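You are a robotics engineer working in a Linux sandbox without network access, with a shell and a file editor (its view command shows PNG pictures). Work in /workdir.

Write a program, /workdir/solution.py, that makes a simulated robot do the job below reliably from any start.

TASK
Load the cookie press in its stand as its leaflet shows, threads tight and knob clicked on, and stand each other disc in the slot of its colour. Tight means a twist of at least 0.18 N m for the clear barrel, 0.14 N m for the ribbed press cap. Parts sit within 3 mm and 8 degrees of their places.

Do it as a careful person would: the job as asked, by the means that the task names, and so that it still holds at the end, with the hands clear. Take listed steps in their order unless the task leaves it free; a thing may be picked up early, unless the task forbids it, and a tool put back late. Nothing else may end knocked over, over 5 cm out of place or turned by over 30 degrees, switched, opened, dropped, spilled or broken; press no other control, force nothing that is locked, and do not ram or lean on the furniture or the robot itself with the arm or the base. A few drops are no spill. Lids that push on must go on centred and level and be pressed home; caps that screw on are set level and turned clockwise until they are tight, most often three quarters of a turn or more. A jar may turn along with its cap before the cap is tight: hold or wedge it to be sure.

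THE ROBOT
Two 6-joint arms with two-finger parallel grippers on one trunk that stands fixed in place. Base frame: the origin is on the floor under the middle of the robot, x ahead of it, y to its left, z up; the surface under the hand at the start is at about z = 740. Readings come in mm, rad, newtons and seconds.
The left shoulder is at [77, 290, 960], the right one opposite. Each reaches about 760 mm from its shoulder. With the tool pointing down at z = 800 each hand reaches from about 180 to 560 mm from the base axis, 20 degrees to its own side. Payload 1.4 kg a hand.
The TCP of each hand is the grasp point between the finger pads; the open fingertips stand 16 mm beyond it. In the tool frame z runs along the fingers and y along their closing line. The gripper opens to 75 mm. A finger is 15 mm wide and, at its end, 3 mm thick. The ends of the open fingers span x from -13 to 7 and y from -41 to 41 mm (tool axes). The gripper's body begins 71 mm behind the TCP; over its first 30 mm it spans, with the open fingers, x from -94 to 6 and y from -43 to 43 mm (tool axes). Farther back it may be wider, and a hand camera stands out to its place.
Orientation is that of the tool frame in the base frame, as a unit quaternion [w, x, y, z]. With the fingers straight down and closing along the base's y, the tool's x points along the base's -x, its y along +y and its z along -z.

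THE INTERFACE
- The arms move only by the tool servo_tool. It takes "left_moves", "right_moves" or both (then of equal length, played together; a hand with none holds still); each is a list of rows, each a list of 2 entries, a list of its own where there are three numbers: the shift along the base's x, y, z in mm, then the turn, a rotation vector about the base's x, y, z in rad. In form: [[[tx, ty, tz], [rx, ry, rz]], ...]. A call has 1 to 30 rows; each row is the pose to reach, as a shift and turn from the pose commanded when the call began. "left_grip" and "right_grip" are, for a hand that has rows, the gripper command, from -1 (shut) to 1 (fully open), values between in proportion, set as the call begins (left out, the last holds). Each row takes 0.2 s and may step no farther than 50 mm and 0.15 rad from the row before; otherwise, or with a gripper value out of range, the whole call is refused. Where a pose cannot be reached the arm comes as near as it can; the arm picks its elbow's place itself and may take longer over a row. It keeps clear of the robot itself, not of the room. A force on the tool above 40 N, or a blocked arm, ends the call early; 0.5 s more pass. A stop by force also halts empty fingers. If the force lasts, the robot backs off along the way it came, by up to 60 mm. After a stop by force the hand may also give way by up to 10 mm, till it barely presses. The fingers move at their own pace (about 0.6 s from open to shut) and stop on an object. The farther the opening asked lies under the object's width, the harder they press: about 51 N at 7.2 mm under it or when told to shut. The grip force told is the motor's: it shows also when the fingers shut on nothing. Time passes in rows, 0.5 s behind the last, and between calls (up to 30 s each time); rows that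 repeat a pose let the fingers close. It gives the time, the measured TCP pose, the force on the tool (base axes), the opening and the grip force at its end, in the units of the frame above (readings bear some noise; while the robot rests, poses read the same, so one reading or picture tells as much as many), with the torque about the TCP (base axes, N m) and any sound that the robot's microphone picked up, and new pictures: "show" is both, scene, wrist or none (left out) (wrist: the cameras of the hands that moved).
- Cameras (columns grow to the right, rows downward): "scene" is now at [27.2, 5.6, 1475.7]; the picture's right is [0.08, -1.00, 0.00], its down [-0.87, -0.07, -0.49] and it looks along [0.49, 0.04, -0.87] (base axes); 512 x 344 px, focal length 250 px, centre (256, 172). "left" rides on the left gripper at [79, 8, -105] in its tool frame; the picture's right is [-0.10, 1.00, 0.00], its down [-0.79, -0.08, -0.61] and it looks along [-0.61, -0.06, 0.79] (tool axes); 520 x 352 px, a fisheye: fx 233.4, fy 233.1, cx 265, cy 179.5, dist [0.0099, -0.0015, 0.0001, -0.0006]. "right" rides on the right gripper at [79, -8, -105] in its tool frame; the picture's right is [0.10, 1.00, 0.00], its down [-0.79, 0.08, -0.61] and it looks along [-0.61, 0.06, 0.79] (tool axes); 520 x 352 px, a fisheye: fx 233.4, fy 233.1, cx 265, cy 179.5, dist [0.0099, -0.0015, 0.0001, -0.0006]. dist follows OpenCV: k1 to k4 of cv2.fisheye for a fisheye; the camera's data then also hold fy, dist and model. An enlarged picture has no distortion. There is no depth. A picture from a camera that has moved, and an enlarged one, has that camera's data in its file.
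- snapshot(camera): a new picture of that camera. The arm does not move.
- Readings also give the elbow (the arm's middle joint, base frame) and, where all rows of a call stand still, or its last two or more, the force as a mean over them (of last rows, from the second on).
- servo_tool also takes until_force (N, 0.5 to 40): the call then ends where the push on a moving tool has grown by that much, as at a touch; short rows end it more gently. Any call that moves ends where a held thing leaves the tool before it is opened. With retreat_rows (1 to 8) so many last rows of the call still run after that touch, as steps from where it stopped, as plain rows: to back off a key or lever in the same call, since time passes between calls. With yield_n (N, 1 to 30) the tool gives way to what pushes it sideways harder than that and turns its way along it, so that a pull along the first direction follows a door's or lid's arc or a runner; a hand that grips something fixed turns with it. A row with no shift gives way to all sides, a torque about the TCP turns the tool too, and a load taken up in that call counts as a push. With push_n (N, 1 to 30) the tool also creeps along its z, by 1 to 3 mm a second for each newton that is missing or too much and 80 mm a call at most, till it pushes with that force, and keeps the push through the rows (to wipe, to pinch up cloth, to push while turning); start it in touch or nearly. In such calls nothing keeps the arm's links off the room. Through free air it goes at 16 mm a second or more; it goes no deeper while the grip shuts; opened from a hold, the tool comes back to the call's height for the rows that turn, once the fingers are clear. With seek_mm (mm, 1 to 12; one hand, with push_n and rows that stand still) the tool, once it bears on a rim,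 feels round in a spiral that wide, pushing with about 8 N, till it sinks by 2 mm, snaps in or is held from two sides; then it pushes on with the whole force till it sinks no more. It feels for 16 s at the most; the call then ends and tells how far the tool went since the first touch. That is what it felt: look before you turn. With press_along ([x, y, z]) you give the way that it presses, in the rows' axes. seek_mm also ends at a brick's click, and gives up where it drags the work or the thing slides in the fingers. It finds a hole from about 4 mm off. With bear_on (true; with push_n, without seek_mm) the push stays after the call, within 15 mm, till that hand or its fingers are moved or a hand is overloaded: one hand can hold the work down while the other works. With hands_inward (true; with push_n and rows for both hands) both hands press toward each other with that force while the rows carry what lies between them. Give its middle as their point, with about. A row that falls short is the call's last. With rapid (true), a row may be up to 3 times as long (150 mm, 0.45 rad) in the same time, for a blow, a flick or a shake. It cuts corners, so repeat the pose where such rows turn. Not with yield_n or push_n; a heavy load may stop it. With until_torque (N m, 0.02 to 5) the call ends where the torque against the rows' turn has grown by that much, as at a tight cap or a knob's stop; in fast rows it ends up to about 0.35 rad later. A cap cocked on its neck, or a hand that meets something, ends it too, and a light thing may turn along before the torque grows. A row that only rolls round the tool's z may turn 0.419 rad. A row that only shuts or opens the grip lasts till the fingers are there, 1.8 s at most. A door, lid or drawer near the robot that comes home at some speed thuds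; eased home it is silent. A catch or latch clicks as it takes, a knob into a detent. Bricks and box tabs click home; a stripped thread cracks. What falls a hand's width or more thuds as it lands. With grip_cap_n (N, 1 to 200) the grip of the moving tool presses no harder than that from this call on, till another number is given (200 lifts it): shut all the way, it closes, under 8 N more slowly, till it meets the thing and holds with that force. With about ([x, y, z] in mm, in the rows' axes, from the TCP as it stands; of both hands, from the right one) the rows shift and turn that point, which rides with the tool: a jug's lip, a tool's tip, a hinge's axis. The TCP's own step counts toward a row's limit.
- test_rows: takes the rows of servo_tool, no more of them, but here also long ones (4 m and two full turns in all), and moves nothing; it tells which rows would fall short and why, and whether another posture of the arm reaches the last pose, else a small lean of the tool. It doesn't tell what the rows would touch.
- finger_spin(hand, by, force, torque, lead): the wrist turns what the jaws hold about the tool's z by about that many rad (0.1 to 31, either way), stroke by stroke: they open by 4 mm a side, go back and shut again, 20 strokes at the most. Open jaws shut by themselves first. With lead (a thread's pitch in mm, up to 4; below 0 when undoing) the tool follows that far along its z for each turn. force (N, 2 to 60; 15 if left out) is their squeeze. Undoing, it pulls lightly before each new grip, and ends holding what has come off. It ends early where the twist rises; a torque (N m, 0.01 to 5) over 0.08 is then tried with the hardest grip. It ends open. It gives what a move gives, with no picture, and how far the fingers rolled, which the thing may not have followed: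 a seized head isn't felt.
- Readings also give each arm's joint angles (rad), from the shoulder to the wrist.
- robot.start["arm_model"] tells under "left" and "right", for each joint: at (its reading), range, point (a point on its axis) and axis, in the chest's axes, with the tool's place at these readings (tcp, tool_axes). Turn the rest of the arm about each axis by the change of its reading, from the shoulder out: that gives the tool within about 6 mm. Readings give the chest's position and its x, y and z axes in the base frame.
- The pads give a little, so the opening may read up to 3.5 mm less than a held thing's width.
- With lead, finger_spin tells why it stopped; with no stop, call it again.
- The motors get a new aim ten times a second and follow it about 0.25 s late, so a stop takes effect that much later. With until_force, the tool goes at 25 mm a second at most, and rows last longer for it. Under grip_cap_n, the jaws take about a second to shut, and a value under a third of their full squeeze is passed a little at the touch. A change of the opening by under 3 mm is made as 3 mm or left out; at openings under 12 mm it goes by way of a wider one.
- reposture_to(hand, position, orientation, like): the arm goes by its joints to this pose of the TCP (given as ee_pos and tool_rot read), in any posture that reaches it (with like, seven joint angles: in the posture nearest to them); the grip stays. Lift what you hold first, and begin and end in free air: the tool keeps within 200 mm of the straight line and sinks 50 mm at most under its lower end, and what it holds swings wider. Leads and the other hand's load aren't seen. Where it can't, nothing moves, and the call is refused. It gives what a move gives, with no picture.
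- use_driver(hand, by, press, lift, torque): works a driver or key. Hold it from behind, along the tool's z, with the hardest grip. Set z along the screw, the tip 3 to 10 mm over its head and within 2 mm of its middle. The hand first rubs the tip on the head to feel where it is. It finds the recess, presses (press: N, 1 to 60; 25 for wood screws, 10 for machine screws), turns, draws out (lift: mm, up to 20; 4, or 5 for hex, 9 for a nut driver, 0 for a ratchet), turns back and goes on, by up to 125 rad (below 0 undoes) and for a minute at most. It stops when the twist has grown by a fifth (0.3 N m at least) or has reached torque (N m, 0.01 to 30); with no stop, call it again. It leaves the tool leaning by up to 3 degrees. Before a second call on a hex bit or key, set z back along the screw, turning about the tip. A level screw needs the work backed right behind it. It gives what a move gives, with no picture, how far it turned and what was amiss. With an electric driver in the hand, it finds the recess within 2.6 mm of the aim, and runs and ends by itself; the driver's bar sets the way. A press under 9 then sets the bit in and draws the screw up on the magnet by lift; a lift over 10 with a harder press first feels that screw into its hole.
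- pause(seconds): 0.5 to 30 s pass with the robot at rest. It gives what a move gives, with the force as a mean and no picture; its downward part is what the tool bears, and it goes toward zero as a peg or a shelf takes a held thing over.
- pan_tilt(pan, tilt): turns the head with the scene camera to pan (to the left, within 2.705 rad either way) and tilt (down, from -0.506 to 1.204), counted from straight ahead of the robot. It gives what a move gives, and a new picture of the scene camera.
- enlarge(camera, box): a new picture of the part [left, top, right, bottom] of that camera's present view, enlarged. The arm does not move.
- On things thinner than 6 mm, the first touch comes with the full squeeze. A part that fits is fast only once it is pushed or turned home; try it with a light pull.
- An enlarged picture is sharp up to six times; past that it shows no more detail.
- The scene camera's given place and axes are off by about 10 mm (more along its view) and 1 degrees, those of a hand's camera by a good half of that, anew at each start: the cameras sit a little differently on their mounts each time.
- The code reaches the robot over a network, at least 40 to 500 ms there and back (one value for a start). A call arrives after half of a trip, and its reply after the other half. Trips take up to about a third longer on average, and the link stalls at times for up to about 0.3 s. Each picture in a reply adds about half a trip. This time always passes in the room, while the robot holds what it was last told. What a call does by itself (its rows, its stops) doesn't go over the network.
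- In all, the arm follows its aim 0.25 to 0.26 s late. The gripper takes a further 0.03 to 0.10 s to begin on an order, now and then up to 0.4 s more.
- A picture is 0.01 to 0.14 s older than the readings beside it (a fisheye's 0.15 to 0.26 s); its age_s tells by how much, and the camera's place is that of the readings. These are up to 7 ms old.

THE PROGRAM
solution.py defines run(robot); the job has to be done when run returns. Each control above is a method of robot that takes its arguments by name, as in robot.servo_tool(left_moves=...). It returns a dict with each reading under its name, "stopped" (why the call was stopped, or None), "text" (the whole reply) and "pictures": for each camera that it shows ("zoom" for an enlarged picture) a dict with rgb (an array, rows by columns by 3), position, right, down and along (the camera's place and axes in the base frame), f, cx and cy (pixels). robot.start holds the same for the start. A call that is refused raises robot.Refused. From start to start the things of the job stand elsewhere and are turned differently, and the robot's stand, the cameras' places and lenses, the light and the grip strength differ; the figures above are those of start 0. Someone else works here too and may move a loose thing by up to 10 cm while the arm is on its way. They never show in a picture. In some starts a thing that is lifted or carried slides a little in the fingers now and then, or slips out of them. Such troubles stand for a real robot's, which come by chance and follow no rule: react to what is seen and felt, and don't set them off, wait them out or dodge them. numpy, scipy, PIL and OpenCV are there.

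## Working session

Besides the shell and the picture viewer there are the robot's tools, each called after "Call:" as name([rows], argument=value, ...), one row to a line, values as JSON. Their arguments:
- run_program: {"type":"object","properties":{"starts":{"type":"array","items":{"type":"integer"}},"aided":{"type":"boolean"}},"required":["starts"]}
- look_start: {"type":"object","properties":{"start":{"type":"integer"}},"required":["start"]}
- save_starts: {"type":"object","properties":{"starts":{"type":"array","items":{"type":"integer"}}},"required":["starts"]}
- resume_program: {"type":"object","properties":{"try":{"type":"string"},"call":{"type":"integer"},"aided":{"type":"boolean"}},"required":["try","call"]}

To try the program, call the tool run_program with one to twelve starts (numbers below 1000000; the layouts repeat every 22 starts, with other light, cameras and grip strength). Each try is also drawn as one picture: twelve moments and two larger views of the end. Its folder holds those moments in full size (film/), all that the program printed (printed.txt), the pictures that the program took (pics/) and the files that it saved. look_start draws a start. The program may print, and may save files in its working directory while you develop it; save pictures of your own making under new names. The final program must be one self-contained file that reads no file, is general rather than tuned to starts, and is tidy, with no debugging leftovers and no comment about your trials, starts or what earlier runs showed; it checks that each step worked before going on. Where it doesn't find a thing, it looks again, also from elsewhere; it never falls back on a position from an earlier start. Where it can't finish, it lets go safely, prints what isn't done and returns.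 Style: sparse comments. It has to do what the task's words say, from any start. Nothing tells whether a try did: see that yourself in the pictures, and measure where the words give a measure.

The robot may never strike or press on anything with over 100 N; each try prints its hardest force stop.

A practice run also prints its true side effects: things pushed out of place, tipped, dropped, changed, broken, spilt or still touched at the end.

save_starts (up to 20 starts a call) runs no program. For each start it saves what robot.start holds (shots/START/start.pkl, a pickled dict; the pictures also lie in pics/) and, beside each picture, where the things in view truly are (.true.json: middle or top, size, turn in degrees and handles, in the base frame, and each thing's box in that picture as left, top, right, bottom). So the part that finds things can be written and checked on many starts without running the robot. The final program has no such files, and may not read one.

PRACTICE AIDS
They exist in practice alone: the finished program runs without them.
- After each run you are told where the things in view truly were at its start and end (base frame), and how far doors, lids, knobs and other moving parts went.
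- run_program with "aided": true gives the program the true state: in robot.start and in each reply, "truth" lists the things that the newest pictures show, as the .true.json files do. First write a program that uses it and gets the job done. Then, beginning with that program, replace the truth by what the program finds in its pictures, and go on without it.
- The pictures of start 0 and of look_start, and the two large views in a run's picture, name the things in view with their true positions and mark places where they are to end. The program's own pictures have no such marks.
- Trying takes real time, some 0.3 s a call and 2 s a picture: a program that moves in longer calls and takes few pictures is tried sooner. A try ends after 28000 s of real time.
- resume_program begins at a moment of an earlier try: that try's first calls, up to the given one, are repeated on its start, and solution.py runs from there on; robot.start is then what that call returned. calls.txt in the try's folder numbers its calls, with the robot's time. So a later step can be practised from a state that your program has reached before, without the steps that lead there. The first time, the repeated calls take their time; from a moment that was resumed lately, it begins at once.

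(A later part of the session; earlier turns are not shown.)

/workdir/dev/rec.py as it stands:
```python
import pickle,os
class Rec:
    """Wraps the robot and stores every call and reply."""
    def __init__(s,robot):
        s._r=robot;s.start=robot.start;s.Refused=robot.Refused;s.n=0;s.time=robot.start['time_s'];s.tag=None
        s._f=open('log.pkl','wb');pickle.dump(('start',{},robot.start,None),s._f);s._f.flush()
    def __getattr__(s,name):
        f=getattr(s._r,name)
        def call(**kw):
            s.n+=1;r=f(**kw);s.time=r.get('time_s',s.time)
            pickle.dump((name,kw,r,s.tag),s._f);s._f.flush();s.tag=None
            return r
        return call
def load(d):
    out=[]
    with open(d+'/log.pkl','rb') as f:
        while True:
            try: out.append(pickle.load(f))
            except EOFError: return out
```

Call:
run_program(starts=[220,221,222,223,224,225,226,227,228,229,230,231], aided=true)

```text
start 220: the program ran to its end; ended at 579 s after 316 calls; force stops 0; side effects: none; picture: runs/048_start220/film.png
truly, at the start (base frame, mm): slate press stand middle [440.0, -141.0, 755.0], turned -94.0 degrees; nozzle ring middle [344.0, 68.0, 750.0], turned 84.0 degrees; tree disc middle [421.0, 259.0, 759.0], turned -122.0 degrees; chilled dough log middle [583.0, -228.0, 765.0], turned 139.0 degrees; press piston middle [328.0, -226.0, 779.0], turned -128.0 degrees; star disc middle [569.0, -21.0, 769.0], turned 16.0 degrees; heart disc middle [549.0, 49.0, 769.0], turned 16.0 degrees; fish disc middle [578.0, -55.0, 769.0], turned 16.0 degrees; shell disc middle [559.0, 14.0, 769.0], turned 16.0 degrees; clear barrel middle [548.0, 232.0, 764.0], turned 40.0 degrees; ribbed press cap middle [307.0, -130.0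, 748.0], turned 177.0 degrees; black palm knob middle [541.0, -138.0, 754.0], turned 88.0 degrees; disc rest middle [421.0, 259.0, 749.0], turned 58.0 degrees; dough coaster middle [375.0, -335.0, 742.0], turned 90.0 degrees; white disc holder middle [564.0, -3.0, 749.0], turned -74.0 degrees; purple round plug middle [463.0, 394.0, 746.0], turned -90.0 degrees
truly, at the end (base frame, mm): slate press stand middle [440.0, -141.0, 755.0], turned -94.0 degrees; nozzle ring middle [446.0, -56.0, 772.0], turned 86.0 degrees; tree disc middle [446.0, -56.0, 770.0], turned 175.0 degrees; chilled dough log middle [451.0, -54.0, 880.0], turned 156.0 degrees; press piston middle [324.0, -3.0, 779.0], turned -99.0 degrees; star disc middle [438.0, -181.0, 772.0], turned 176.0 degrees; heart disc middle [551.0, 48.0, 769.0], turned -166.0 degrees; fish disc middle [432.0, -251.0, 772.0], turned 177.0 degrees; shell disc middle [438.0, -145.0, 772.0], turned 176.0 degrees; clear barrel middle [446.0, -56.0, 819.0], turned 88.0 degrees; ribbed press cap middle [307.0, -130.0, 748.0], turned 177.0 degrees; black palm knob middle [541.0, -138.0, 754.0], turned 88.0 degrees; purple lead middle [365.0, 420.0, 742.0]; blue lead middle [365.0, 536.0, 742.0]; dough coaster middle [375.0, -335.0, 742.0], turned 90.0 degrees; purple flat plug middle [462.0, 446.0, 745.0], turned -90.0 degrees
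the stand is not where it was

start 221: the program ran to its end; ended at 969 s after 569 calls; force stops 0; side effects: none; picture: runs/048_start221/film.png
truly, at the start (base frame, mm): slate press stand middle [618.0, 102.0, 755.0], turned -101.0 degrees; nozzle ring middle [450.0, -41.0, 750.0], turned -143.0 degrees; tree disc middle [493.0, 98.0, 759.0], turned -77.0 degrees; chilled dough log middle [440.0, -289.0, 765.0], turned -23.0 degrees; press piston middle [525.0, -321.0, 779.0], turned -174.0 degrees; star disc middle [561.0, -223.0, 769.0], turned -3.0 degrees; heart disc middle [564.0, -151.0, 769.0], turned -3.0 degrees; fish disc middle [559.0, -259.0, 769.0], turned -3.0 degrees; shell disc middle [563.0, -187.0, 769.0], turned -3.0 degrees; clear barrel middle [392.0, 191.0, 764.0], turned -120.0 degrees; ribbed press cap middle [708.0, -199.0, 748.0], turned 1.0 degrees; black palm knob middle [567.0, -389.0, 754.0], turned -61.0 degrees; disc rest middle [493.0, 98.0, 749.0], turned 103.0 degrees; dough coaster middle [475.0, -435.0, 742.0], turned 90.0 degrees; purple lead middle [465.0, 320.0, 742.0]; purple round plug middle [563.0, 294.0, 746.0], turned -90.0 degrees
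truly, at the end (base frame, mm): slate press stand middle [618.0, 102.0, 755.0], turned -101.0 degrees; nozzle ring middle [634.0, 186.0, 772.0], turned -102.0 degrees; tree disc middle [635.0, 185.0, 770.0], turned -78.0 degrees; chilled dough log middle [634.0, 186.0, 797.0], turned 42.0 degrees; press piston middle [634.0, 186.0, 861.0], turned -109.0 degrees; star disc middle [617.0, 97.0, 772.0], turned -11.0 degrees; heart disc middle [612.0, 63.0, 772.0], turned -11.0 degrees; fish disc middle [605.0, 28.0, 772.0], turned -11.0 degrees; shell disc middle [597.0, -6.0, 772.0], turned -10.0 degrees; clear barrel middle [634.0, 186.0, 819.0], turned 157.0 degrees; ribbed press cap middle [634.0, 186.0, 864.0], turned 2.0 degrees; black palm knob middle [634.0, 186.0, 902.0], turned 19.0 degrees; blue lead middle [465.0, 436.0, 742.0]; dough coaster middle [475.0, -435.0, 742.0], turned 90.0 degrees

start 222: the program ran to its end; ended at 976 s after 486 calls; force stops 0; side effects: none; picture: runs/048_start222/film.png
truly, at the start (base frame, mm): slate press stand middle [457.0, -82.0, 755.0], turned -92.0 degrees; nozzle ring middle [632.0, -14.0, 750.0], turned 91.0 degrees; tree disc middle [419.0, 124.0, 759.0], turned -82.0 degrees; chilled dough log middle [478.0, -300.0, 765.0], turned 39.0 degrees; press piston middle [324.0, -203.0, 779.0], turned 142.0 degrees; star disc middle [573.0, -166.0, 769.0], turned -1.0 degrees; fish disc middle [573.0, -202.0, 769.0], turned -1.0 degrees; shell disc middle [574.0, -130.0, 769.0], turned -1.0 degrees; clear barrel middle [507.0, 128.0, 764.0], turned 61.0 degrees; ribbed press cap middle [559.0, -388.0, 748.0], turned -123.0 degrees; black palm knob middle [382.0, -283.0, 754.0], turned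 31.0 degrees; disc rest middle [419.0, 124.0, 749.0], turned 98.0 degrees; dough coaster middle [425.0, -385.0, 742.0], turned 90.0 degrees; white disc holder middle [574.0, -148.0, 749.0], turned -91.0 degrees; purple lead middle [415.0, 370.0, 742.0]; purple round plug middle [513.0, 344.0, 746.0], turned -90.0 degrees
truly, at the end (base frame, mm): slate press stand middle [457.0, -82.0, 755.0], turned -92.0 degrees; nozzle ring middle [461.0, 3.0, 772.0], turned 146.0 degrees; tree disc middle [461.0, 2.0, 770.0], turned -101.0 degrees; chilled dough log middle [462.0, 2.0, 797.0], turned 70.0 degrees; press piston middle [461.0, 3.0, 861.0], turned 159.0 degrees; star disc middle [458.0, -88.0, 772.0], turned -2.0 degrees; heart disc middle [457.0, -122.0, 772.0], turned 178.0 degrees; fish disc middle [455.0, -157.0, 772.0], turned 178.0 degrees; shell disc middle [453.0, -192.0, 772.0], turned 178.0 degrees; clear barrel middle [461.0, 3.0, 819.0], turned 128.0 degrees; ribbed press cap middle [461.0, 3.0, 864.0], turned -78.0 degrees; black palm knob middle [461.0, 3.0, 902.0], turned 76.0 degrees; blue lead middle [415.0, 486.0, 742.0]; dough coaster middle [425.0, -385.0, 742.0], turned 90.0 degrees; purple lead middle [415.0, 370.0, 742.0]

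start 223: the program ran to its end; ended at 916 s after 451 calls; force stops 0; side effects: none; picture: runs/048_start223/film.png
truly, at the start (base frame, mm): slate press stand middle [459.0, 58.0, 755.0], turned -100.0 degrees; nozzle ring middle [291.0, 251.0, 750.0], turned -148.0 degrees; tree disc middle [394.0, 386.0, 759.0], turned -117.0 degrees; chilled dough log middle [488.0, -206.0, 765.0], turned -76.0 degrees; press piston middle [335.0, 103.0, 779.0], turned 54.0 degrees; star disc middle [591.0, 43.0, 769.0], turned 0.0 degrees; heart disc middle [591.0, 115.0, 769.0], turned 0.0 degrees; shell disc middle [591.0, 79.0, 769.0], turned 0.0 degrees; clear barrel middle [518.0, 286.0, 764.0], turned 176.0 degrees; ribbed press cap middle [312.0, -11.0, 748.0], turned 163.0 degrees; black palm knob middle [380.0, -157.0, 754.0], turned 125.0 degrees; dough coaster middle [375.0, -235.0, 742.0], turned 90.0 degrees; disc rest middle [394.0, 386.0, 749.0], turned 63.0 degrees; white disc holder middle [591.0, 61.0, 749.0], turned -90.0 degrees; purple lead middle [365.0, 520.0, 742.0]
truly, at the end (base frame, mm): slate press stand middle [460.0, 58.0, 755.0], turned -100.0 degrees; nozzle ring middle [475.0, 141.0, 772.0], turned -102.0 degrees; tree disc middle [475.0, 142.0, 770.0], turned -12.0 degrees; chilled dough log middle [476.0, 141.0, 797.0], turned -59.0 degrees; press piston middle [476.0, 141.0, 861.0], turned 56.0 degrees; star disc middle [458.0, 52.0, 772.0], turned 170.0 degrees; heart disc middle [453.0, 18.0, 772.0], turned 170.0 degrees; fish disc middle [447.0, -17.0, 772.0], turned 170.0 degrees; shell disc middle [439.0, -50.0, 772.0], turned 170.0 degrees; clear barrel middle [475.0, 141.0, 819.0], turned 82.0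 degrees; ribbed press cap middle [475.0, 141.0, 864.0], turned 180.0 degrees; black palm knob middle [476.0, 141.0, 902.0], turned 76.0 degrees; purple lead middle [365.0, 520.0, 742.0]; disc rest middle [394.0, 386.0, 749.0], turned 63.0 degrees; blue lead middle [365.0, 636.0, 742.0]; dough coaster middle [375.0, -235.0, 742.0], turned 90.0 degrees

start 224: the program ran to its end; ended at 890 s after 534 calls; force stops 0; side effects: none; picture: runs/048_start224/film.png
truly, at the start (base frame, mm): slate press stand middle [428.0, 141.0, 755.0], turned -96.0 degrees; nozzle ring middle [547.0, 339.0, 750.0], turned -162.0 degrees; tree disc middle [298.0, 457.0, 759.0], turned -105.0 degrees; chilled dough log middle [591.0, -206.0, 765.0], turned 87.0 degrees; press piston middle [492.0, -167.0, 779.0], turned -165.0 degrees; star disc middle [560.0, 125.0, 769.0], turned -6.0 degrees; heart disc middle [568.0, 196.0, 769.0], turned -6.0 degrees; fish disc middle [557.0, 89.0, 769.0], turned -6.0 degrees; shell disc middle [564.0, 160.0, 769.0], turned -6.0 degrees; clear barrel middle [423.0, 359.0, 764.0], turned -77.0 degrees; ribbed press cap middle [297.0, 101.0, 748.0], turned 68.0 degrees; black palm knob middle [407.0, -55.0, 754.0], turned -91.0 degrees; dough coaster middle [325.0, -185.0, 742.0], turned 90.0 degrees; disc rest middle [298.0, 457.0, 749.0], turned 75.0 degrees; white disc holder middle [562.0, 143.0, 749.0], turned -96.0 degrees; purple round plug middle [412.0, 544.0, 746.0], turned -90.0 degrees
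truly, at the end (base frame, mm): slate press stand middle [428.0, 141.0, 755.0], turned -96.0 degrees; nozzle ring middle [438.0, 226.0, 772.0], turned -158.0 degrees; tree disc middle [438.0, 225.0, 770.0], turned -144.0 degrees; chilled dough log middle [437.0, 225.0, 797.0], turned 139.0 degrees; press piston middle [438.0, 225.0, 861.0], turned -129.0 degrees; star disc middle [428.0, 136.0, 772.0], turned 174.0 degrees; heart disc middle [425.0, 102.0, 772.0], turned 174.0 degrees; fish disc middle [419.0, 67.0, 772.0], turned 174.0 degrees; shell disc middle [416.0, 32.0, 772.0], turned -6.0 degrees; clear barrel middle [438.0, 226.0, 819.0], turned -98.0 degrees; ribbed press cap middle [438.0, 226.0, 864.0], turned 86.0 degrees; black palm knob middle [438.0, 226.0, 902.0], turned -52.0 degrees; disc rest middle [298.0, 458.0, 749.0], turned 75.0 degrees; purple lead middle [315.0, 570.0, 742.0]; blue lead middle [314.0, 686.0, 742.0]; purple round plug middle [412.0, 544.0, 746.0], turned -90.0 degrees

start 225: the program ran to its end; ended at 766 s after 381 calls; force stops 0; side effects: none; picture: runs/048_start225/film.png
truly, at the start (base frame, mm): slate press stand middle [381.0, -47.0, 755.0], turned -91.0 degrees; nozzle ring middle [280.0, 126.0, 750.0], turned -89.0 degrees; tree disc middle [270.0, 215.0, 759.0], turned -114.0 degrees; chilled dough log middle [432.0, -299.0, 765.0], turned 83.0 degrees; press piston middle [253.0, -225.0, 779.0], turned -10.0 degrees; star disc middle [528.0, -96.0, 769.0], turned 12.0 degrees; heart disc middle [514.0, -26.0, 769.0], turned 12.0 degrees; fish disc middle [536.0, -132.0, 769.0], turned 12.0 degrees; shell disc middle [521.0, -61.0, 769.0], turned 12.0 degrees; clear barrel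 middle [553.0, 132.0, 764.0], turned -106.0 degrees; ribbed press cap middle [235.0, -42.0, 748.0], turned 53.0 degrees; black palm knob middle [252.0, -412.0, 754.0], turned 73.0 degrees; disc rest middle [270.0, 215.0, 749.0], turned 66.0 degrees; purple round plug middle [413.0, 344.0, 746.0], turned -90.0 degrees; white disc holder middle [525.0, -79.0, 749.0], turned -78.0 degrees; purple lead middle [315.0, 370.0, 742.0]
truly, at the end (base frame, mm): slate press stand middle [381.0, -47.0, 755.0], turned -91.0 degrees; nozzle ring middle [382.0, 38.0, 772.0], turned -93.0 degrees; tree disc middle [383.0, 37.0, 770.0], turned -102.0 degrees; chilled dough log middle [383.0, 38.0, 797.0], turned 105.0 degrees; press piston middle [383.0, 38.0, 861.0], turned -41.0 degrees; star disc middle [382.0, -53.0, 772.0], turned -1.0 degrees; heart disc middle [381.0, -88.0, 772.0], turned 179.0 degrees; fish disc middle [380.0, -123.0, 772.0], turned 179.0 degrees; shell disc middle [378.0, -157.0, 772.0], turned 179.0 degrees; clear barrel middle [382.0, 38.0, 819.0], turned 105.0 degrees; ribbed press cap middle [382.0, 38.0, 864.0], turned -35.0 degrees; black palm knob middle [383.0, 38.0, 902.0], turned -167.0 degrees; blue lead middle [314.0, 486.0, 742.0]; purple lead middle [315.0, 370.0, 742.0]; dough coaster middle [325.0, -385.0, 742.0], turned 90.0 degrees; disc rest middle [270.0, 215.0, 749.0], turned 66.0 degrees

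start 226: the program ran to its end; ended at 802 s after 443 calls; force stops 0; side effects: none; picture: runs/048_start226/film.png
truly, at the start (base frame, mm): slate press stand middle [448.0, -150.0, 755.0], turned -93.0 degrees; nozzle ring middle [324.0, -14.0, 750.0], turned 34.0 degrees; tree disc middle [350.0, 206.0, 759.0], turned -116.0 degrees; chilled dough log middle [320.0, -195.0, 765.0], turned -165.0 degrees; press piston middle [341.0, -303.0, 779.0], turned -100.0 degrees; star disc middle [581.0, -178.0, 769.0], turned 7.0 degrees; heart disc middle [572.0, -106.0, 769.0], turned 7.0 degrees; fish disc middle [586.0, -214.0, 769.0], turned 7.0 degrees; shell disc middle [577.0, -142.0, 769.0], turned 7.0 degrees; clear barrel middle [472.0, 122.0, 764.0], turned 169.0 degrees; ribbed press cap middle [477.0, -403.0, 748.0], turned -170.0 degrees; black palm knob middle [616.0, -412.0, 754.0], turned 51.0 degrees; dough coaster middle [375.0, -435.0, 742.0], turned 90.0 degrees; disc rest middle [350.0, 206.0, 749.0], turned 64.0 degrees; white disc holder middle [579.0, -160.0, 749.0], turned -83.0 degrees; purple lead middle [365.0, 320.0, 742.0]
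truly, at the end (base frame, mm): slate press stand middle [448.0, -150.0, 755.0], turned -93.0 degrees; nozzle ring middle [453.0, -65.0, 772.0], turned 25.0 degrees; chilled dough log middle [454.0, -65.0, 797.0], turned 157.0 degrees; press piston middle [453.0, -65.0, 861.0], turned -75.0 degrees; star disc middle [447.0, -155.0, 772.0], turned -3.0 degrees; heart disc middle [446.0, -190.0, 772.0], turned 177.0 degrees; fish disc middle [445.0, -225.0, 772.0], turned 177.0 degrees; shell disc middle [443.0, -259.0, 772.0], turned 177.0 degrees; clear barrel middle [453.0, -65.0, 819.0], turned -155.0 degrees; ribbed press cap middle [453.0, -65.0, 864.0], turned -131.0 degrees; black palm knob middle [453.0, -65.0, 902.0], turned 91.0 degrees; dough coaster middle [375.0, -435.0, 742.0], turned 90.0 degrees; blue lead middle [365.0, 436.0, 742.0]; purple lead middle [365.0, 320.0, 742.0]; blue flat plug middle [462.0, 462.0, 745.0], turned -90.0 degrees

start 227: the program ran to its end; ended at 833 s after 463 calls; force stops 0; side effects: none; picture: runs/048_start227/film.png
truly, at the start (base frame, mm): slate press stand middle [399.0, 39.0, 755.0], turned -87.0 degrees; nozzle ring middle [273.0, 59.0, 750.0], turned -146.0 degrees; tree disc middle [369.0, 247.0, 759.0], turned -127.0 degrees; chilled dough log middle [396.0, -309.0, 765.0], turned 180.0 degrees; press piston middle [238.0, -211.0, 779.0], turned 96.0 degrees; heart disc middle [525.0, 41.0, 769.0], turned -7.0 degrees; fish disc middle [512.0, -66.0, 769.0], turned -7.0 degrees; clear barrel middle [572.0, 159.0, 764.0], turned 86.0 degrees; ribbed press cap middle [432.0, -159.0, 748.0], turned -163.0 degrees; black palm knob middle [349.0, -186.0, 754.0], turned 140.0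 degrees; disc rest middle [369.0, 247.0, 749.0], turned 53.0 degrees; dough coaster middle [325.0, -285.0, 742.0], turned 90.0 degrees; white disc holder middle [519.0, -12.0, 749.0], turned -97.0 degrees; purple round plug middle [413.0, 444.0, 746.0], turned -90.0 degrees; purple lead middle [315.0, 470.0, 742.0]; purple work lamp middle [520.0, 445.0, 784.0], turned -90.0 degrees
truly, at the end (base frame, mm): slate press stand middle [400.0, 39.0, 755.0], turned -87.0 degrees; nozzle ring middle [395.0, 124.0, 772.0], turned -148.0 degrees; tree disc middle [394.0, 124.0, 770.0], turned 109.0 degrees; chilled dough log middle [395.0, 124.0, 797.0], turned -117.0 degrees; press piston middle [395.0, 124.0, 861.0], turned 157.0 degrees; star disc middle [399.0, 34.0, 772.0], turned 4.0 degrees; heart disc middle [403.0, -1.0, 772.0], turned -177.0 degrees; fish disc middle [405.0, -36.0, 772.0], turned -177.0 degrees; shell disc middle [407.0, -71.0, 772.0], turned -177.0 degrees; clear barrel middle [395.0, 124.0, 819.0], turned -133.0 degrees; ribbed press cap middle [395.0, 124.0, 864.0], turned -134.0 degrees; black palm knob middle [395.0, 124.0, 902.0], turned 173.0 degrees; purple lead middle [315.0, 470.0, 742.0]; blue lead middle [315.0, 586.0, 742.0]; dough coaster middle [325.0, -285.0, 742.0], turned 90.0 degrees; purple round plug middle [413.0, 444.0, 746.0], turned -90.0 degrees

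start 228: the program ran to its end; ended at 873 s after 478 calls; force stops 0; side effects: none; picture: runs/048_start228/film.png
truly, at the start (base frame, mm): slate press stand middle [402.0, -28.0, 755.0], turned 92.0 degrees; nozzle ring middle [505.0, 122.0, 750.0], turned -96.0 degrees; tree disc middle [288.0, 109.0, 759.0], turned -83.0 degrees; chilled dough log middle [416.0, -438.0, 765.0], turned -139.0 degrees; press piston middle [331.0, -212.0, 779.0], turned -116.0 degrees; star disc middle [523.0, -51.0, 769.0], turned 0.0 degrees; heart disc middle [523.0, 21.0, 769.0], turned 0.0 degrees; fish disc middle [523.0, -87.0, 769.0], turned 0.0 degrees; shell disc middle [523.0, -15.0, 769.0], turned 0.0 degrees; clear barrel middle [467.0, 206.0, 764.0], turned -156.0 degrees; ribbed press cap middle [288.0, -82.0, 748.0], turned -96.0 degrees; black palm knob middle [497.0, -326.0, 754.0], turned 33.0 degrees; disc rest middle [288.0, 109.0, 749.0], turned 97.0 degrees; dough coaster middle [325.0, -385.0, 742.0], turned 90.0 degrees; white disc holder middle [523.0, -33.0, 749.0], turned -90.0 degrees; purple lead middle [315.0, 370.0, 742.0]
truly, at the end (base frame, mm): slate press stand middle [402.0, -28.0, 755.0], turned 92.0 degrees; nozzle ring middle [405.0, -113.0, 772.0], turned -90.0 degrees; tree disc middle [405.0, -112.0, 770.0], turned -97.0 degrees; chilled dough log middle [405.0, -112.0, 797.0], turned -93.0 degrees; press piston middle [405.0, -113.0, 861.0], turned -31.0 degrees; star disc middle [401.0, -23.0, 772.0], turned 1.0 degrees; heart disc middle [400.0, 12.0, 772.0], turned -178.0 degrees; fish disc middle [399.0, 48.0, 772.0], turned -178.0 degrees; shell disc middle [400.0, 83.0, 772.0], turned -179.0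 degrees; clear barrel middle [405.0, -113.0, 819.0], turned 4.0 degrees; ribbed press cap middle [405.0, -113.0, 864.0], turned -126.0 degrees; black palm knob middle [405.0, -113.0, 902.0], turned 50.0 degrees; blue lead middle [315.0, 486.0, 742.0]; purple lead middle [315.0, 370.0, 742.0]; dough coaster middle [325.0, -385.0, 742.0], turned 90.0 degrees; blue round plug middle [413.0, 460.0, 746.0], turned -90.0 degrees

start 229: the program ran to its end; ended at 940 s after 376 calls; force stops 0; side effects: none; picture: runs/048_start229/film.png
truly, at the start (base frame, mm): slate press stand middle [457.0, 56.0, 755.0], turned 53.0 degrees; nozzle ring middle [515.0, 260.0, 750.0], turned -94.0 degrees; tree disc middle [425.0, 320.0, 759.0], turned -90.0 degrees; chilled dough log middle [355.0, -310.0, 765.0], turned 148.0 degrees; press piston middle [467.0, -130.0, 779.0], turned -165.0 degrees; star disc middle [632.0, 40.0, 769.0], turned 3.0 degrees; heart disc middle [628.0, 112.0, 769.0], turned 3.0 degrees; fish disc middle [634.0, 4.0, 769.0], turned 3.0 degrees; shell disc middle [630.0, 76.0, 769.0], turned 3.0 degrees; clear barrel middle [338.0, 333.0, 764.0], turned 54.0 degrees; ribbed press cap middle [588.0, -275.0, 748.0], turned 38.0 degrees; black palm knob middle [634.0, -126.0, 754.0], turned -167.0 degrees; dough coaster middle [425.0, -285.0, 742.0], turned 90.0 degrees; disc rest middle [425.0, 320.0, 749.0], turned 90.0 degrees; white disc holder middle [631.0, 58.0, 749.0], turned -87.0 degrees; purple lead middle [415.0, 470.0, 742.0]
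truly, at the end (base frame, mm): slate press stand middle [457.0, 56.0, 755.0], turned 53.0 degrees; nozzle ring middle [406.0, -12.0, 772.0], turned -128.0 degrees; chilled dough log middle [406.0, -12.0, 797.0], turned -160.0 degrees; press piston middle [406.0, -12.0, 861.0], turned -156.0 degrees; star disc middle [632.0, 40.0, 769.0], turned 3.0 degrees; heart disc middle [628.0, 112.0, 769.0], turned 3.0 degrees; fish disc middle [634.0, 4.0, 769.0], turned 3.0 degrees; shell disc middle [630.0, 76.0, 769.0], turned 3.0 degrees; clear barrel middle [406.0, -12.0, 819.0], turned 117.0 degrees; ribbed press cap middle [406.0, -12.0, 864.0], turned 74.0 degrees; black palm knob middle [430.0, -14.0, 886.0], turned -145.0 degrees; purple lead middle [415.0, 470.0, 742.0]; blue lead middle [415.0, 586.0, 742.0]; disc rest middle [425.0, 320.0, 749.0], turned 90.0 degrees; dough coaster middle [425.0, -285.0, 742.0], turned 90.0 degrees
the palm knob is not where it was

start 230: the program ran to its end; ended at 882 s after 477 calls; force stops 0; side effects: none; picture: runs/048_start230/film.png
truly, at the start (base frame, mm): slate press stand middle [410.0, 39.0, 755.0], turned -91.0 degrees; nozzle ring middle [304.0, 357.0, 750.0], turned -7.0 degrees; tree disc middle [407.0, 366.0, 759.0], turned -98.0 degrees; chilled dough log middle [588.0, -306.0, 765.0], turned 82.0 degrees; press piston middle [263.0, -206.0, 779.0], turned -161.0 degrees; star disc middle [534.0, 14.0, 769.0], turned 6.0 degrees; heart disc middle [526.0, 86.0, 769.0], turned 6.0 degrees; fish disc middle [538.0, -21.0, 769.0], turned 6.0 degrees; shell disc middle [530.0, 50.0, 769.0], turned 6.0 degrees; clear barrel middle [461.0, 241.0, 764.0], turned 160.0 degrees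; ribbed press cap middle [276.0, -37.0, 748.0], turned 133.0 degrees; black palm knob middle [441.0, -179.0, 754.0], turned 65.0 degrees; dough coaster middle [325.0, -285.0, 742.0], turned 90.0 degrees; white disc holder middle [532.0, 32.0, 749.0], turned -84.0 degrees; disc rest middle [407.0, 366.0, 749.0], turned 82.0 degrees; cookie press leaflet middle [698.0, -29.0, 873.0], turned -86.0 degrees
truly, at the end (base frame, mm): slate press stand middle [410.0, 39.0, 755.0], turned -91.0 degrees; nozzle ring middle [412.0, 124.0, 772.0], turned -32.0 degrees; tree disc middle [411.0, 124.0, 770.0], turned -87.0 degrees; chilled dough log middle [412.0, 125.0, 797.0], turned 126.0 degrees; press piston middle [412.0, 124.0, 861.0], turned -117.0 degrees; star disc middle [409.0, 33.0, 772.0], turned -1.0 degrees; heart disc middle [409.0, -1.0, 772.0], turned 179.0 degrees; fish disc middle [408.0, -36.0, 772.0], turned 179.0 degrees; shell disc middle [409.0, -71.0, 772.0], turned -1.0 degrees; clear barrel middle [412.0, 124.0, 819.0], turned 56.0 degrees; ribbed press cap middle [412.0, 124.0, 864.0], turned 160.0 degrees; black palm knob middle [412.0, 124.0, 902.0], turned 95.0 degrees; purple lead middle [315.0, 470.0, 742.0]; blue lead middle [315.0, 586.0, 742.0]; dough coaster middle [325.0, -285.0, 742.0], turned 90.0 degrees; purple round plug middle [413.0, 444.0, 746.0], turned -90.0 degrees

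start 231: the program ran to its end; ended at 802 s after 458 calls; force stops 0; side effects: none; picture: runs/048_start231/film.png
truly, at the start (base frame, mm): slate press stand middle [400.0, -14.0, 755.0], turned -135.0 degrees; nozzle ring middle [571.0, 244.0, 750.0], turned 99.0 degrees; tree disc middle [389.0, 244.0, 759.0], turned -88.0 degrees; chilled dough log middle [306.0, -340.0, 765.0], turned 178.0 degrees; press piston middle [360.0, -190.0, 779.0], turned -35.0 degrees; star disc middle [593.0, -12.0, 769.0], turned -7.0 degrees; fish disc middle [588.0, -48.0, 769.0], turned -7.0 degrees; shell disc middle [597.0, 24.0, 769.0], turned -7.0 degrees; clear barrel middle [399.0, 350.0, 765.0], turned -4.0 degrees; ribbed press cap middle [460.0, -227.0, 748.0], turned -50.0 degrees; black palm knob middle [551.0, -262.0, 754.0], turned 33.0 degrees; dough coaster middle [375.0, -335.0, 742.0], turned 90.0 degrees; disc rest middle [389.0, 244.0, 749.0], turned 92.0 degrees; white disc holder middle [595.0, 6.0, 749.0], turned -97.0 degrees; purple lead middle [365.0, 420.0, 742.0]; purple round plug middle [463.0, 394.0, 746.0], turned -90.0 degrees
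truly, at the end (base frame, mm): slate press stand middle [400.0, -14.0, 755.0], turned -135.0 degrees; nozzle ring middle [461.0, 46.0, 772.0], turned 43.0 degrees; tree disc middle [461.0, 47.0, 770.0], turned -90.0 degrees; chilled dough log middle [460.0, 46.0, 797.0], turned -97.0 degrees; press piston middle [461.0, 46.0, 861.0], turned -8.0 degrees; star disc middle [396.0, -17.0, 772.0], turned -45.0 degrees; heart disc middle [603.0, 59.0, 769.0], turned 173.0 degrees; fish disc middle [348.0, -68.0, 772.0], turned 135.0 degrees; shell disc middle [323.0, -92.0, 772.0], turned 135.0 degrees; clear barrel middle [461.0, 46.0, 819.0], turned 116.0 degrees; ribbed press cap middle [461.0, 46.0, 864.0], turned 41.0 degrees; black palm knob middle [461.0, 46.0, 902.0], turned 79.0 degrees; purple lead middle [365.0, 420.0, 742.0]; blue lead middle [364.0, 536.0, 742.0]; dough coaster middle [375.0, -335.0, 742.0], turned 90.0 degrees; purple flat plug middle [462.0, 446.0, 745.0], turned -90.0 degrees
no way to take the heart disc to its place
```

```bash
cd /workdir && . dev/env; grep -n "INJECT" runs/048_start2{20,29,31}/notes.txt | cut -c1-150; echo; awk '/INJECT drop dough/{f=1} f' runs/048_start220/notes.txt | cut -c1-190 | head -60
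```

```text
runs/048_start220/notes.txt:90:159   263 INJECT drop clear barrel 0.89 [325.1, 197.3, 804.8]
runs/048_start229/notes.txt:28: 52   103 INJECT drop tree disc 0.88 [402.1, -11.8, 824.0]
runs/048_start229/notes.txt:158:278   562 INJECT drop palm knob 0.92 [407.3, -20.3, 957.9]
runs/048_start231/notes.txt:104:172   298 INJECT drop dough log 0.55 [449.5, -150.8, 937.2]
runs/048_start231/notes.txt:148:248   420 INJECT drop press cap 0.87 [463.5, 33.7, 943.9]
```

View /workdir/runs/048_start220/film.png

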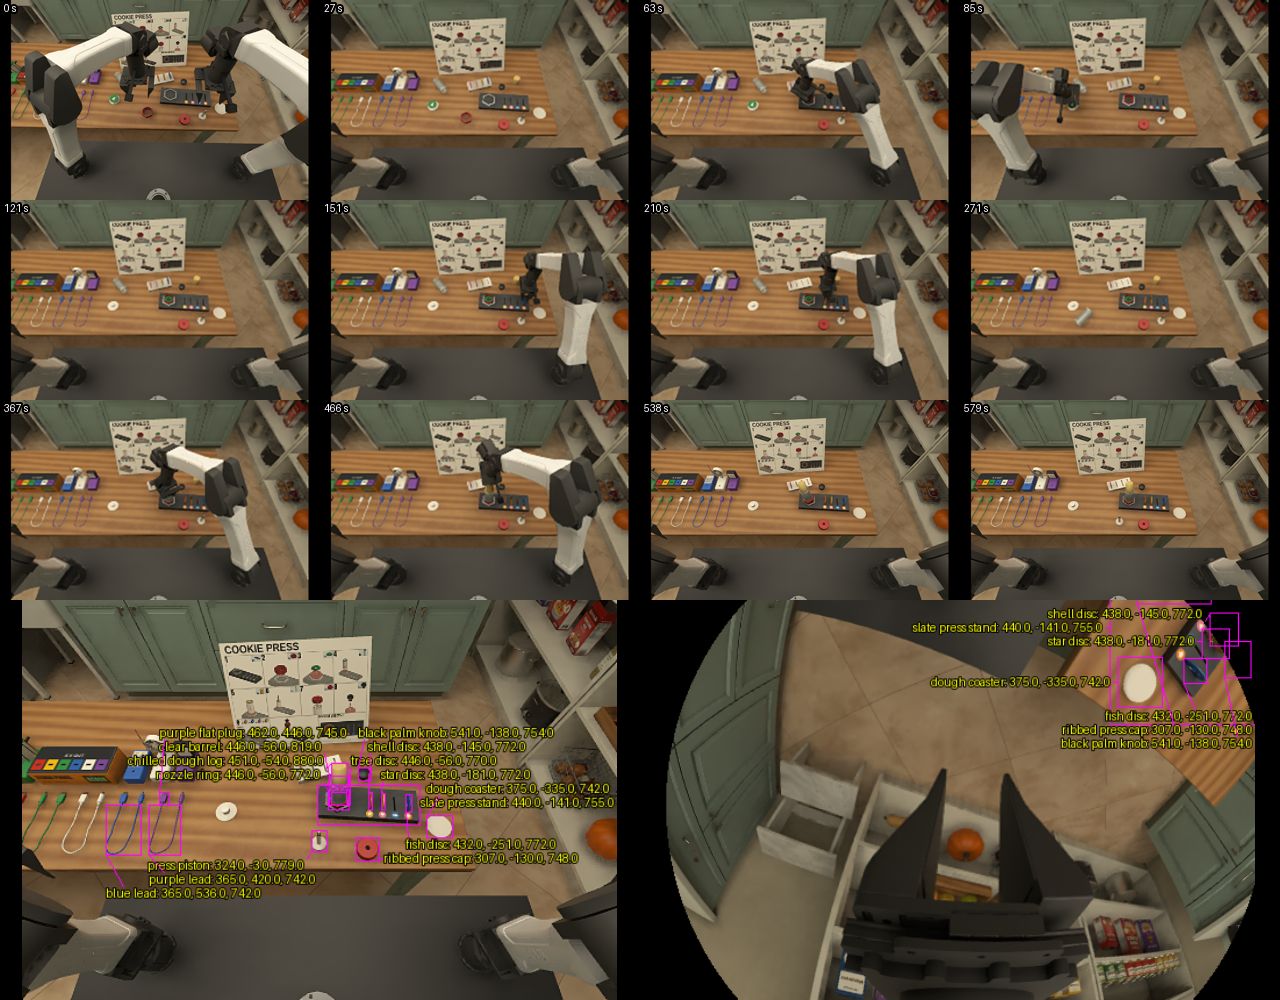

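```bash
cd /workdir && . dev/env; awk '/plan dough/{f=1} f' runs/048_start220/notes.txt | cut -c1-170 | head -62; ls runs/048_start220/fits | tail -32 | tr '\n' ' '; cat dev/mont.py
```

```text
240   435 plan dough log right above 24 0.36 0.80 None None
242   441 dough log sup 0.63/86 [-1.1 -1.9 -4.0|-0.3 0.1 -0.0]
245   445 at grasp [0.7 -0.1 1.0|0.1 0.2 0.0]
246   448 gripped 38.00 4.60 [1.8 0.1 2.4|0.1 0.0 0.0]
249   452 slid 0 70 80
249   452 held dough log sup 0.70/80 [0.4 -0.1 -0.3|-0.4 0.6 0.0]
249   452 stand sup 0.62/208 [0.7 -1.9 -0.3|0.0 -0.1 -0.3]
251   454 held dough log sup 0.71/81 [0.1 0.0 -0.0|-0.0 -0.0 -0.0]
251   454 stand sup 0.68/225 [0.1 0.1 -0.9|0.1 -0.0 -0.0]
257   461 poised [-1.8 -1.7 4.9|-0.1 -0.3 -0.2]
258   464 dipped [-1.0 -1.1 -3.9|-0.6 0.3 -0.1] [-4.5, -3.4, 0.5]
259   466 down [12.0 5.3 12.4|1.0 -3.3 -0.1] [2.3, 1.6, 5.0] []
262   468 stand sup 0.63/171 [-0.8 1.7 -0.2|-0.0 0.0 0.4]
262   468 seated dough log sup 0.21/31 [-1.1 1.3 -0.8|-3.8 0.2 0.0]
262   468 == save dough log
262   468 == save piston
262   468 plan piston right above 16 0.16 0.20 None None
264   472 piston sup 0.79/111 [-1.5 0.6 -2.0|0.1 -0.0 -0.0]
268   478 at grasp [-0.3 -0.5 -0.6|-0.5 -0.3 0.1]
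269   480 gripped 10.80 24.70 [-0.3 -0.4 -0.6|-0.5 -0.3 0.2]
272   485 held piston sup 0.81/87 [-0.2 0.3 0.2|0.4 0.2 -0.0]
272   485 stand sup 0.37/116 [-0.0 -0.6 0.3|-0.0 0.0 -0.0]
272   485 stand sup 0.37/116 [-0.0 -0.5 0.2|0.0 0.0 -0.0]
272   485 TROUBLE the stand is not where it was
277   493 survey {'piston': False, 'press cap': [304, -131, 748, 0], 'palm knob': [536, -137, 754, 0], 'star disc': [433, -180, 772, 90], 'fish disc': [429, -250, 772, 90
277   493 == save piston
277   493 plan piston right above 16 0.16 0.20 None None
279   500 held piston sup 0.77/82 [0.1 -0.0 -0.0|-0.0 -0.0 -0.0]
279   500 stand sup 0.36/108 [1.4 0.2 -1.3|0.0 -0.0 -0.1]
279   500 stand sup 0.37/110 [1.4 0.2 -1.3|0.0 -0.0 -0.1]
279   500 TROUBLE the stand is not where it was
284   508 survey {'piston': False, 'press cap': [304, -131, 748, 0], 'palm knob': [536, -137, 754, 0], 'star disc': [433, -180, 772, 90], 'fish disc': [429, -250, 772, 90
284   508 == save piston
284   508 plan piston right above 16 0.16 0.20 None None
286   515 held piston sup 0.76/81 [-0.0 -0.0 -0.0|-0.1 -0.0 -0.0]
286   515 stand sup 0.35/110 [0.8 -0.4 0.2|-0.0 0.0 0.0]
286   515 stand sup 0.37/114 [0.8 -0.4 0.2|-0.0 0.0 0.0]
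286   515 TROUBLE the stand is not where it was
291   523 survey {'piston': False, 'press cap': [302, -130, 748, 0], 'palm knob': [536, -137, 754, 0], 'star disc': [433, -180, 772, 90], 'fish disc': [429, -250, 772, 90
291   523 == save piston
291   523 plan piston right above 16 0.16 0.20 None None
293   530 held piston sup 0.78/83 [-0.0 0.0 0.0|-0.0 0.0 -0.0]
293   530 stand sup 0.33/107 [0.5 -0.4 0.6|0.0 -0.1 -0.0]
293   530 stand sup 0.33/107 [0.6 -0.4 0.5|0.0 -0.1 -0.0]
293   530 TROUBLE the stand is not where it was
298   538 survey {'piston': False, 'press cap': [302, -130, 748, 0], 'palm knob': [536, -137, 754, 0], 'star disc': [433, -180, 772, 90], 'fish disc': [429, -250, 772, 90
298   538 == save piston
298   538 plan piston right above 16 0.16 0.20 None None
300   545 held piston sup 0.78/83 [-0.0 -0.0 0.0|-0.0 0.0 -0.0]
300   545 stand sup 0.35/108 [0.7 -0.6 0.5|0.0 -0.0 0.0]
300   545 stand sup 0.35/106 [0.7 -0.6 0.6|0.0 -0.0 0.0]
300   545 TROUBLE the stand is not where it was
305   553 survey {'piston': False, 'press cap': [304, -131, 748, 0], 'palm knob': [536, -137, 754, 0], 'star disc': [433, -180, 772, 90], 'fish disc': [429, -250, 772, 90
305   553 == save piston
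305   553 plan piston right above 16 0.16 0.20 None None
307   560 held piston sup 0.79/84 [0.0 0.0 -0.0|0.0 -0.0 0.0]
307   560 stand sup 0.34/104 [0.8 -0.4 0.5|0.0 -0.1 0.0]
307   560 stand sup 0.34/104 [0.8 -0.4 0.4|0.1 -0.1 0.0]
307   560 TROUBLE the stand is not where it was
307   560 CRASH Trouble('the stand is not where it was')
307   560 plan piston right above 16 0.16 0.16 None [[0.0, 320.0], [0.0, 0.0], [1.0, 740.0]]
309   565 held piston sup 0.93/99 [0.1 -0.2 0.1|-0.1 -0.2 0.0]
200_46_stand.jpg 202_47_held_clear_barrel.jpg 202_48_stand.jpg 240_49_stand.jpg 240_50_seated_clear_barrel.jpg 242_51_dough_log.jpg 249_52_held_dough_log.jpg 249_53_stand.jpg 251_54_held_dough_log.jpg 251_55_stand.jpg 262_56_stand.jpg 262_57_seated_dough_log.jpg 264_58_piston.jpg 272_59_held_piston.jpg 272_60_stand.jpg 272_61_stand.jpg 279_62_held_piston.jpg 279_63_stand.jpg 279_64_stand.jpg 286_65_held_piston.jpg 286_66_stand.jpg 286_67_stand.jpg 293_68_held_piston.jpg 293_69_stand.jpg 293_70_stand.jpg 300_71_held_piston.jpg 300_72_stand.jpg 300_73_stand.jpg 307_74_held_piston.jpg 307_75_stand.jpg 307_76_stand.jpg 309_77_held_piston.jpg import sys,glob
from PIL import Image, ImageDraw
def mont(fs,out,cols=3,scale=1):
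    ims=[Image.open(f).convert('RGB') for f in fs]
    w=int(max(i.width for i in ims)*scale);h=int(max(i.height for i in ims)*scale)
    rows=(len(ims)+cols-1)//cols
    M=Image.new('RGB',(w*min(cols,len(ims)),h*rows))
    for k,(i,f) in enumerate(zip(ims,fs)):
        i=i.resize((int(i.width*scale),int(i.height*scale)),Image.LANCZOS)
        ImageDraw.Draw(i).text((2,2),f.split('/')[-1][:-4],fill=(0,255,255))
        M.paste(i,((k%cols)*w,(k//cols)*h))
    M.save(out)
if __name__=='__main__':
    cols=int(sys.argv[1]);sc=float(sys.argv[2]);mont(sys.argv[3:],'/tmp/a.png',cols,sc)
```

```bash
cd /workdir && . dev/env; cd runs/048_start220/fits && python3 /workdir/dev/mont.py 3 0.8 251_54* 251_55* 262_56* 262_57* 272_60* 279_63*; cd /workdir; python3 - <<'E'
import sys;sys.path[:0]=['src','dev']
from rec import load
import numpy as np
log=load('runs/048_start220')
for i in range(250,263):
    k,kw,r,t=log[i]
    if 'right_ee_pos' in r: print(i,k,len(kw.get('right_moves',[])),r['right_ee_pos'],r['right_force'],r['right_width'],r['stopped'])
    for x in r.get('truth',[]):
        if 'dough log' in x['name'] or 'barrel' in x['name']: print('    ',x['name'],x['centre'],x.get('tilt'))
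E
grep -h "^ *[0-9]* *[0-9]* down" runs/04[2-8]*/notes.txt | wc -l; for d in runs/04[0-8]*/notes.txt; do awk -v d=$d '/plan /{p=$4} p=="dough" && /dipped/{a=$4" "$5" "$6} p=="dough" && / down /{print substr(d,6,12), a, "->", $4,$5,$6,$7}' $d; done | sed 's/|[^ ]*//g' | awk '{printf "%s; ", $0} END{print ""}' | sed 's/_start/_/g'
```

```text
250 servo_tool 5 [441.6, -53.9, 932.7] [4.2, 2.9, 0.3] 38.0 None
     chilled dough log [443.0, -56.0, 899.0] 1
     clear barrel [445.0, -56.0, 819.0] 0
     chilled dough log [443.0, -56.0, 899.0] 1
     clear barrel [445.0, -56.0, 819.0] 0
252 servo_tool 2 [443.4, -53.9, 932.1] [2.6, 1.2, -0.5] 38.0 None
     chilled dough log [444.0, -55.0, 899.0] 1
     clear barrel [445.0, -56.0, 819.0] 0
253 servo_tool 2 [444.9, -53.9, 932.5] [9.2, 5.4, 2.1] 38.0 None
     chilled dough log [445.0, -54.0, 898.0] 1
     clear barrel [445.0, -56.0, 819.0] 0
254 servo_tool 2 [442.4, -56.7, 931.0] [3.2, 3.0, 0.3] 38.0 None
     chilled dough log [442.0, -57.0, 898.0] 1
     clear barrel [445.0, -56.0, 819.0] 0
255 servo_tool 2 [443.9, -55.8, 931.6] [-2.5, -0.7, -2.1] 38.0 None
     chilled dough log [444.0, -56.0, 898.0] 1
     clear barrel [445.0, -56.0, 819.0] 0
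256 servo_tool 2 [444.6, -54.4, 932.1] [4.2, 3.5, -0.4] 38.0 None
     chilled dough log [445.0, -55.0, 898.0] 2
     clear barrel [445.0, -56.0, 819.0] 0
257 servo_tool 2 [440.9, -55.5, 931.2] [0.9, 1.5, -1.5] 38.0 None
     chilled dough log [442.0, -58.0, 897.0] 1
     clear barrel [445.0, -56.0, 819.0] 0
258 servo_tool 7 [441.6, -54.8, 922.2] [-4.5, -3.4, 0.5] 38.0 None
     chilled dough log [440.0, -58.0, 890.0] 8
     clear barrel [444.0, -56.0, 820.0] 1
259 servo_tool 7 [456.0, -50.0, 902.5] [2.3, 1.6, 5.0] 38.0 None
     chilled dough log [451.0, -55.0, 880.0] 26
     clear barrel [445.0, -56.0, 819.0] 0
260 servo_tool 1 [449.7, -53.0, 894.4] [-1.4, -1.7, 1.2] 57.6 None
     chilled dough log [451.0, -55.0, 880.0] 26
     clear barrel [445.0, -56.0, 819.0] 0
261 servo_tool 5 [450.9, -53.0, 938.8] [0.6, 0.9, -2.3] 57.6 None
     chilled dough log [451.0, -55.0, 880.0] 26
     clear barrel [445.0, -56.0, 819.0] 0
     chilled dough log [451.0, -55.0, 880.0] 26
     clear barrel [445.0, -56.0, 819.0] 0
357
041_112 [-0.5 -0.2 -10.2 -> [0.6 0.7 -0.1 -0.2; 041_113 [0.2 -0.6 -7.3 -> [2.9 1.4 2.3 -0.8; 041_114  -> down [-0.5 -0.5 -1.2; 041_114 [-0.4 -0.3 -8.4 -> [1.3 2.2 -0.5 -0.4; 041_117 [0.7 0.7 -3.0 -> [-0.8 -0.1 3.1 -0.5; 041_118 [0.1 -1.1 -11.7 -> [0.4 -0.7 1.3 -0.2; 041_120 [-0.5 -0.5 -4.4 -> [0.7 -1.0 2.8 -0.5; 042_122 [0.1 0.1 -10.7 -> [-0.0 0.3 0.6 0.1; 042_123 [-0.4 0.2 -10.7 -> [-0.5 1.4 0.4 -0.4; 042_124 [0.7 1.0 -8.4 -> [1.0 0.2 0.9 0.0; 042_125 [-1.5 -0.8 -6.3 -> [-1.0 -0.5 0.4 -0.3; 042_126 [-1.3 -0.7 -9.1 -> [0.0 0.5 0.6 -0.5; 042_127 [1.1 -0.3 -5.3 -> [-0.4 -0.5 -1.2 0.3; 042_128 [-0.1 -0.2 -6.7 -> [-0.9 0.1 0.1 -0.0; 042_129 [-0.3 0.2 -9.8 -> [0.1 0.3 1.0 0.0; 042_130 [-1.2 -0.7 -8.4 -> [0.6 0.1 0.3 0.2; 042_131 [-0.9 1.9 -13.7 -> [0.3 1.6 1.9 0.0; 042_132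 [0.1 0.5 -9.6 -> [-1.2 0.6 -2.5 -0.0; 042_133  -> down [-0.9 -1.4 -1.9; 042_133 [-0.5 -0.5 -8.4 -> [-0.1 -0.8 0.9 0.0; 044_135 [-1.8 -1.6 -9.5 -> [-0.6 -0.3 1.5 -0.0; 044_136 [0.0 -1.7 -14.7 -> [0.9 -0.4 0.3 -0.1; 044_138 [-3.2 -1.1 -8.5 -> [-0.5 0.7 -0.8 -0.1; 044_139 [1.1 -2.2 -5.2 -> [2.0 0.8 2.4 -0.3; 044_140 [-1.1 0.9 -10.5 -> [0.5 1.7 1.5 -0.2; 044_141 [0.2 -0.2 -9.3 -> [0.4 -0.2 -1.4 0.1; 044_142 [0.3 1.0 -8.3 -> [-1.0 -0.5 -0.4 0.3; 044_145 [-1.4 -0.9 -7.1 -> [1.8 1.3 1.7 -0.2; 048_220 [-1.0 -1.1 -3.9 -> [12.0 5.3 12.4 -3.3; 048_221  -> down [-2.2 -0.5 -2.1; 048_221 [-0.5 0.6 -8.7 -> [0.4 0.2 0.8 0.3; 048_222 [-0.6 0.3 -5.1 -> [-0.0 0.9 1.7 -0.3; 048_223 [-0.8 -1.0 -9.7 -> [-1.1 -1.1 -0.6 0.5; 048_224 [-1.4 -1.9 -7.3 -> [-1.2 -0.9 0.2 -0.2; 048_225 [1.4 -0.7 -6.9 -> [1.9 0.0 -0.7 -0.1; 048_226 [-0.9 0.1 -13.7 -> [-0.6 -0.1 -0.1 -0.2; 048_227 [-1.5 -0.6 -9.8 -> [-0.1 1.7 0.7 -0.3; 048_228 [-0.7 0.5 -9.8 -> [-0.0 1.5 -1.1 0.4; 048_229 [0.0 0.5 -8.4 -> [0.0 0.8 -0.2 0.1; 048_230 [0.7 -1.4 -8.9 -> [1.9 0.0 1.1 -0.4; 048_231 [-0.3 -0.3 -14.6 -> [3.1 1.4 -0.6 -0.3; 
```

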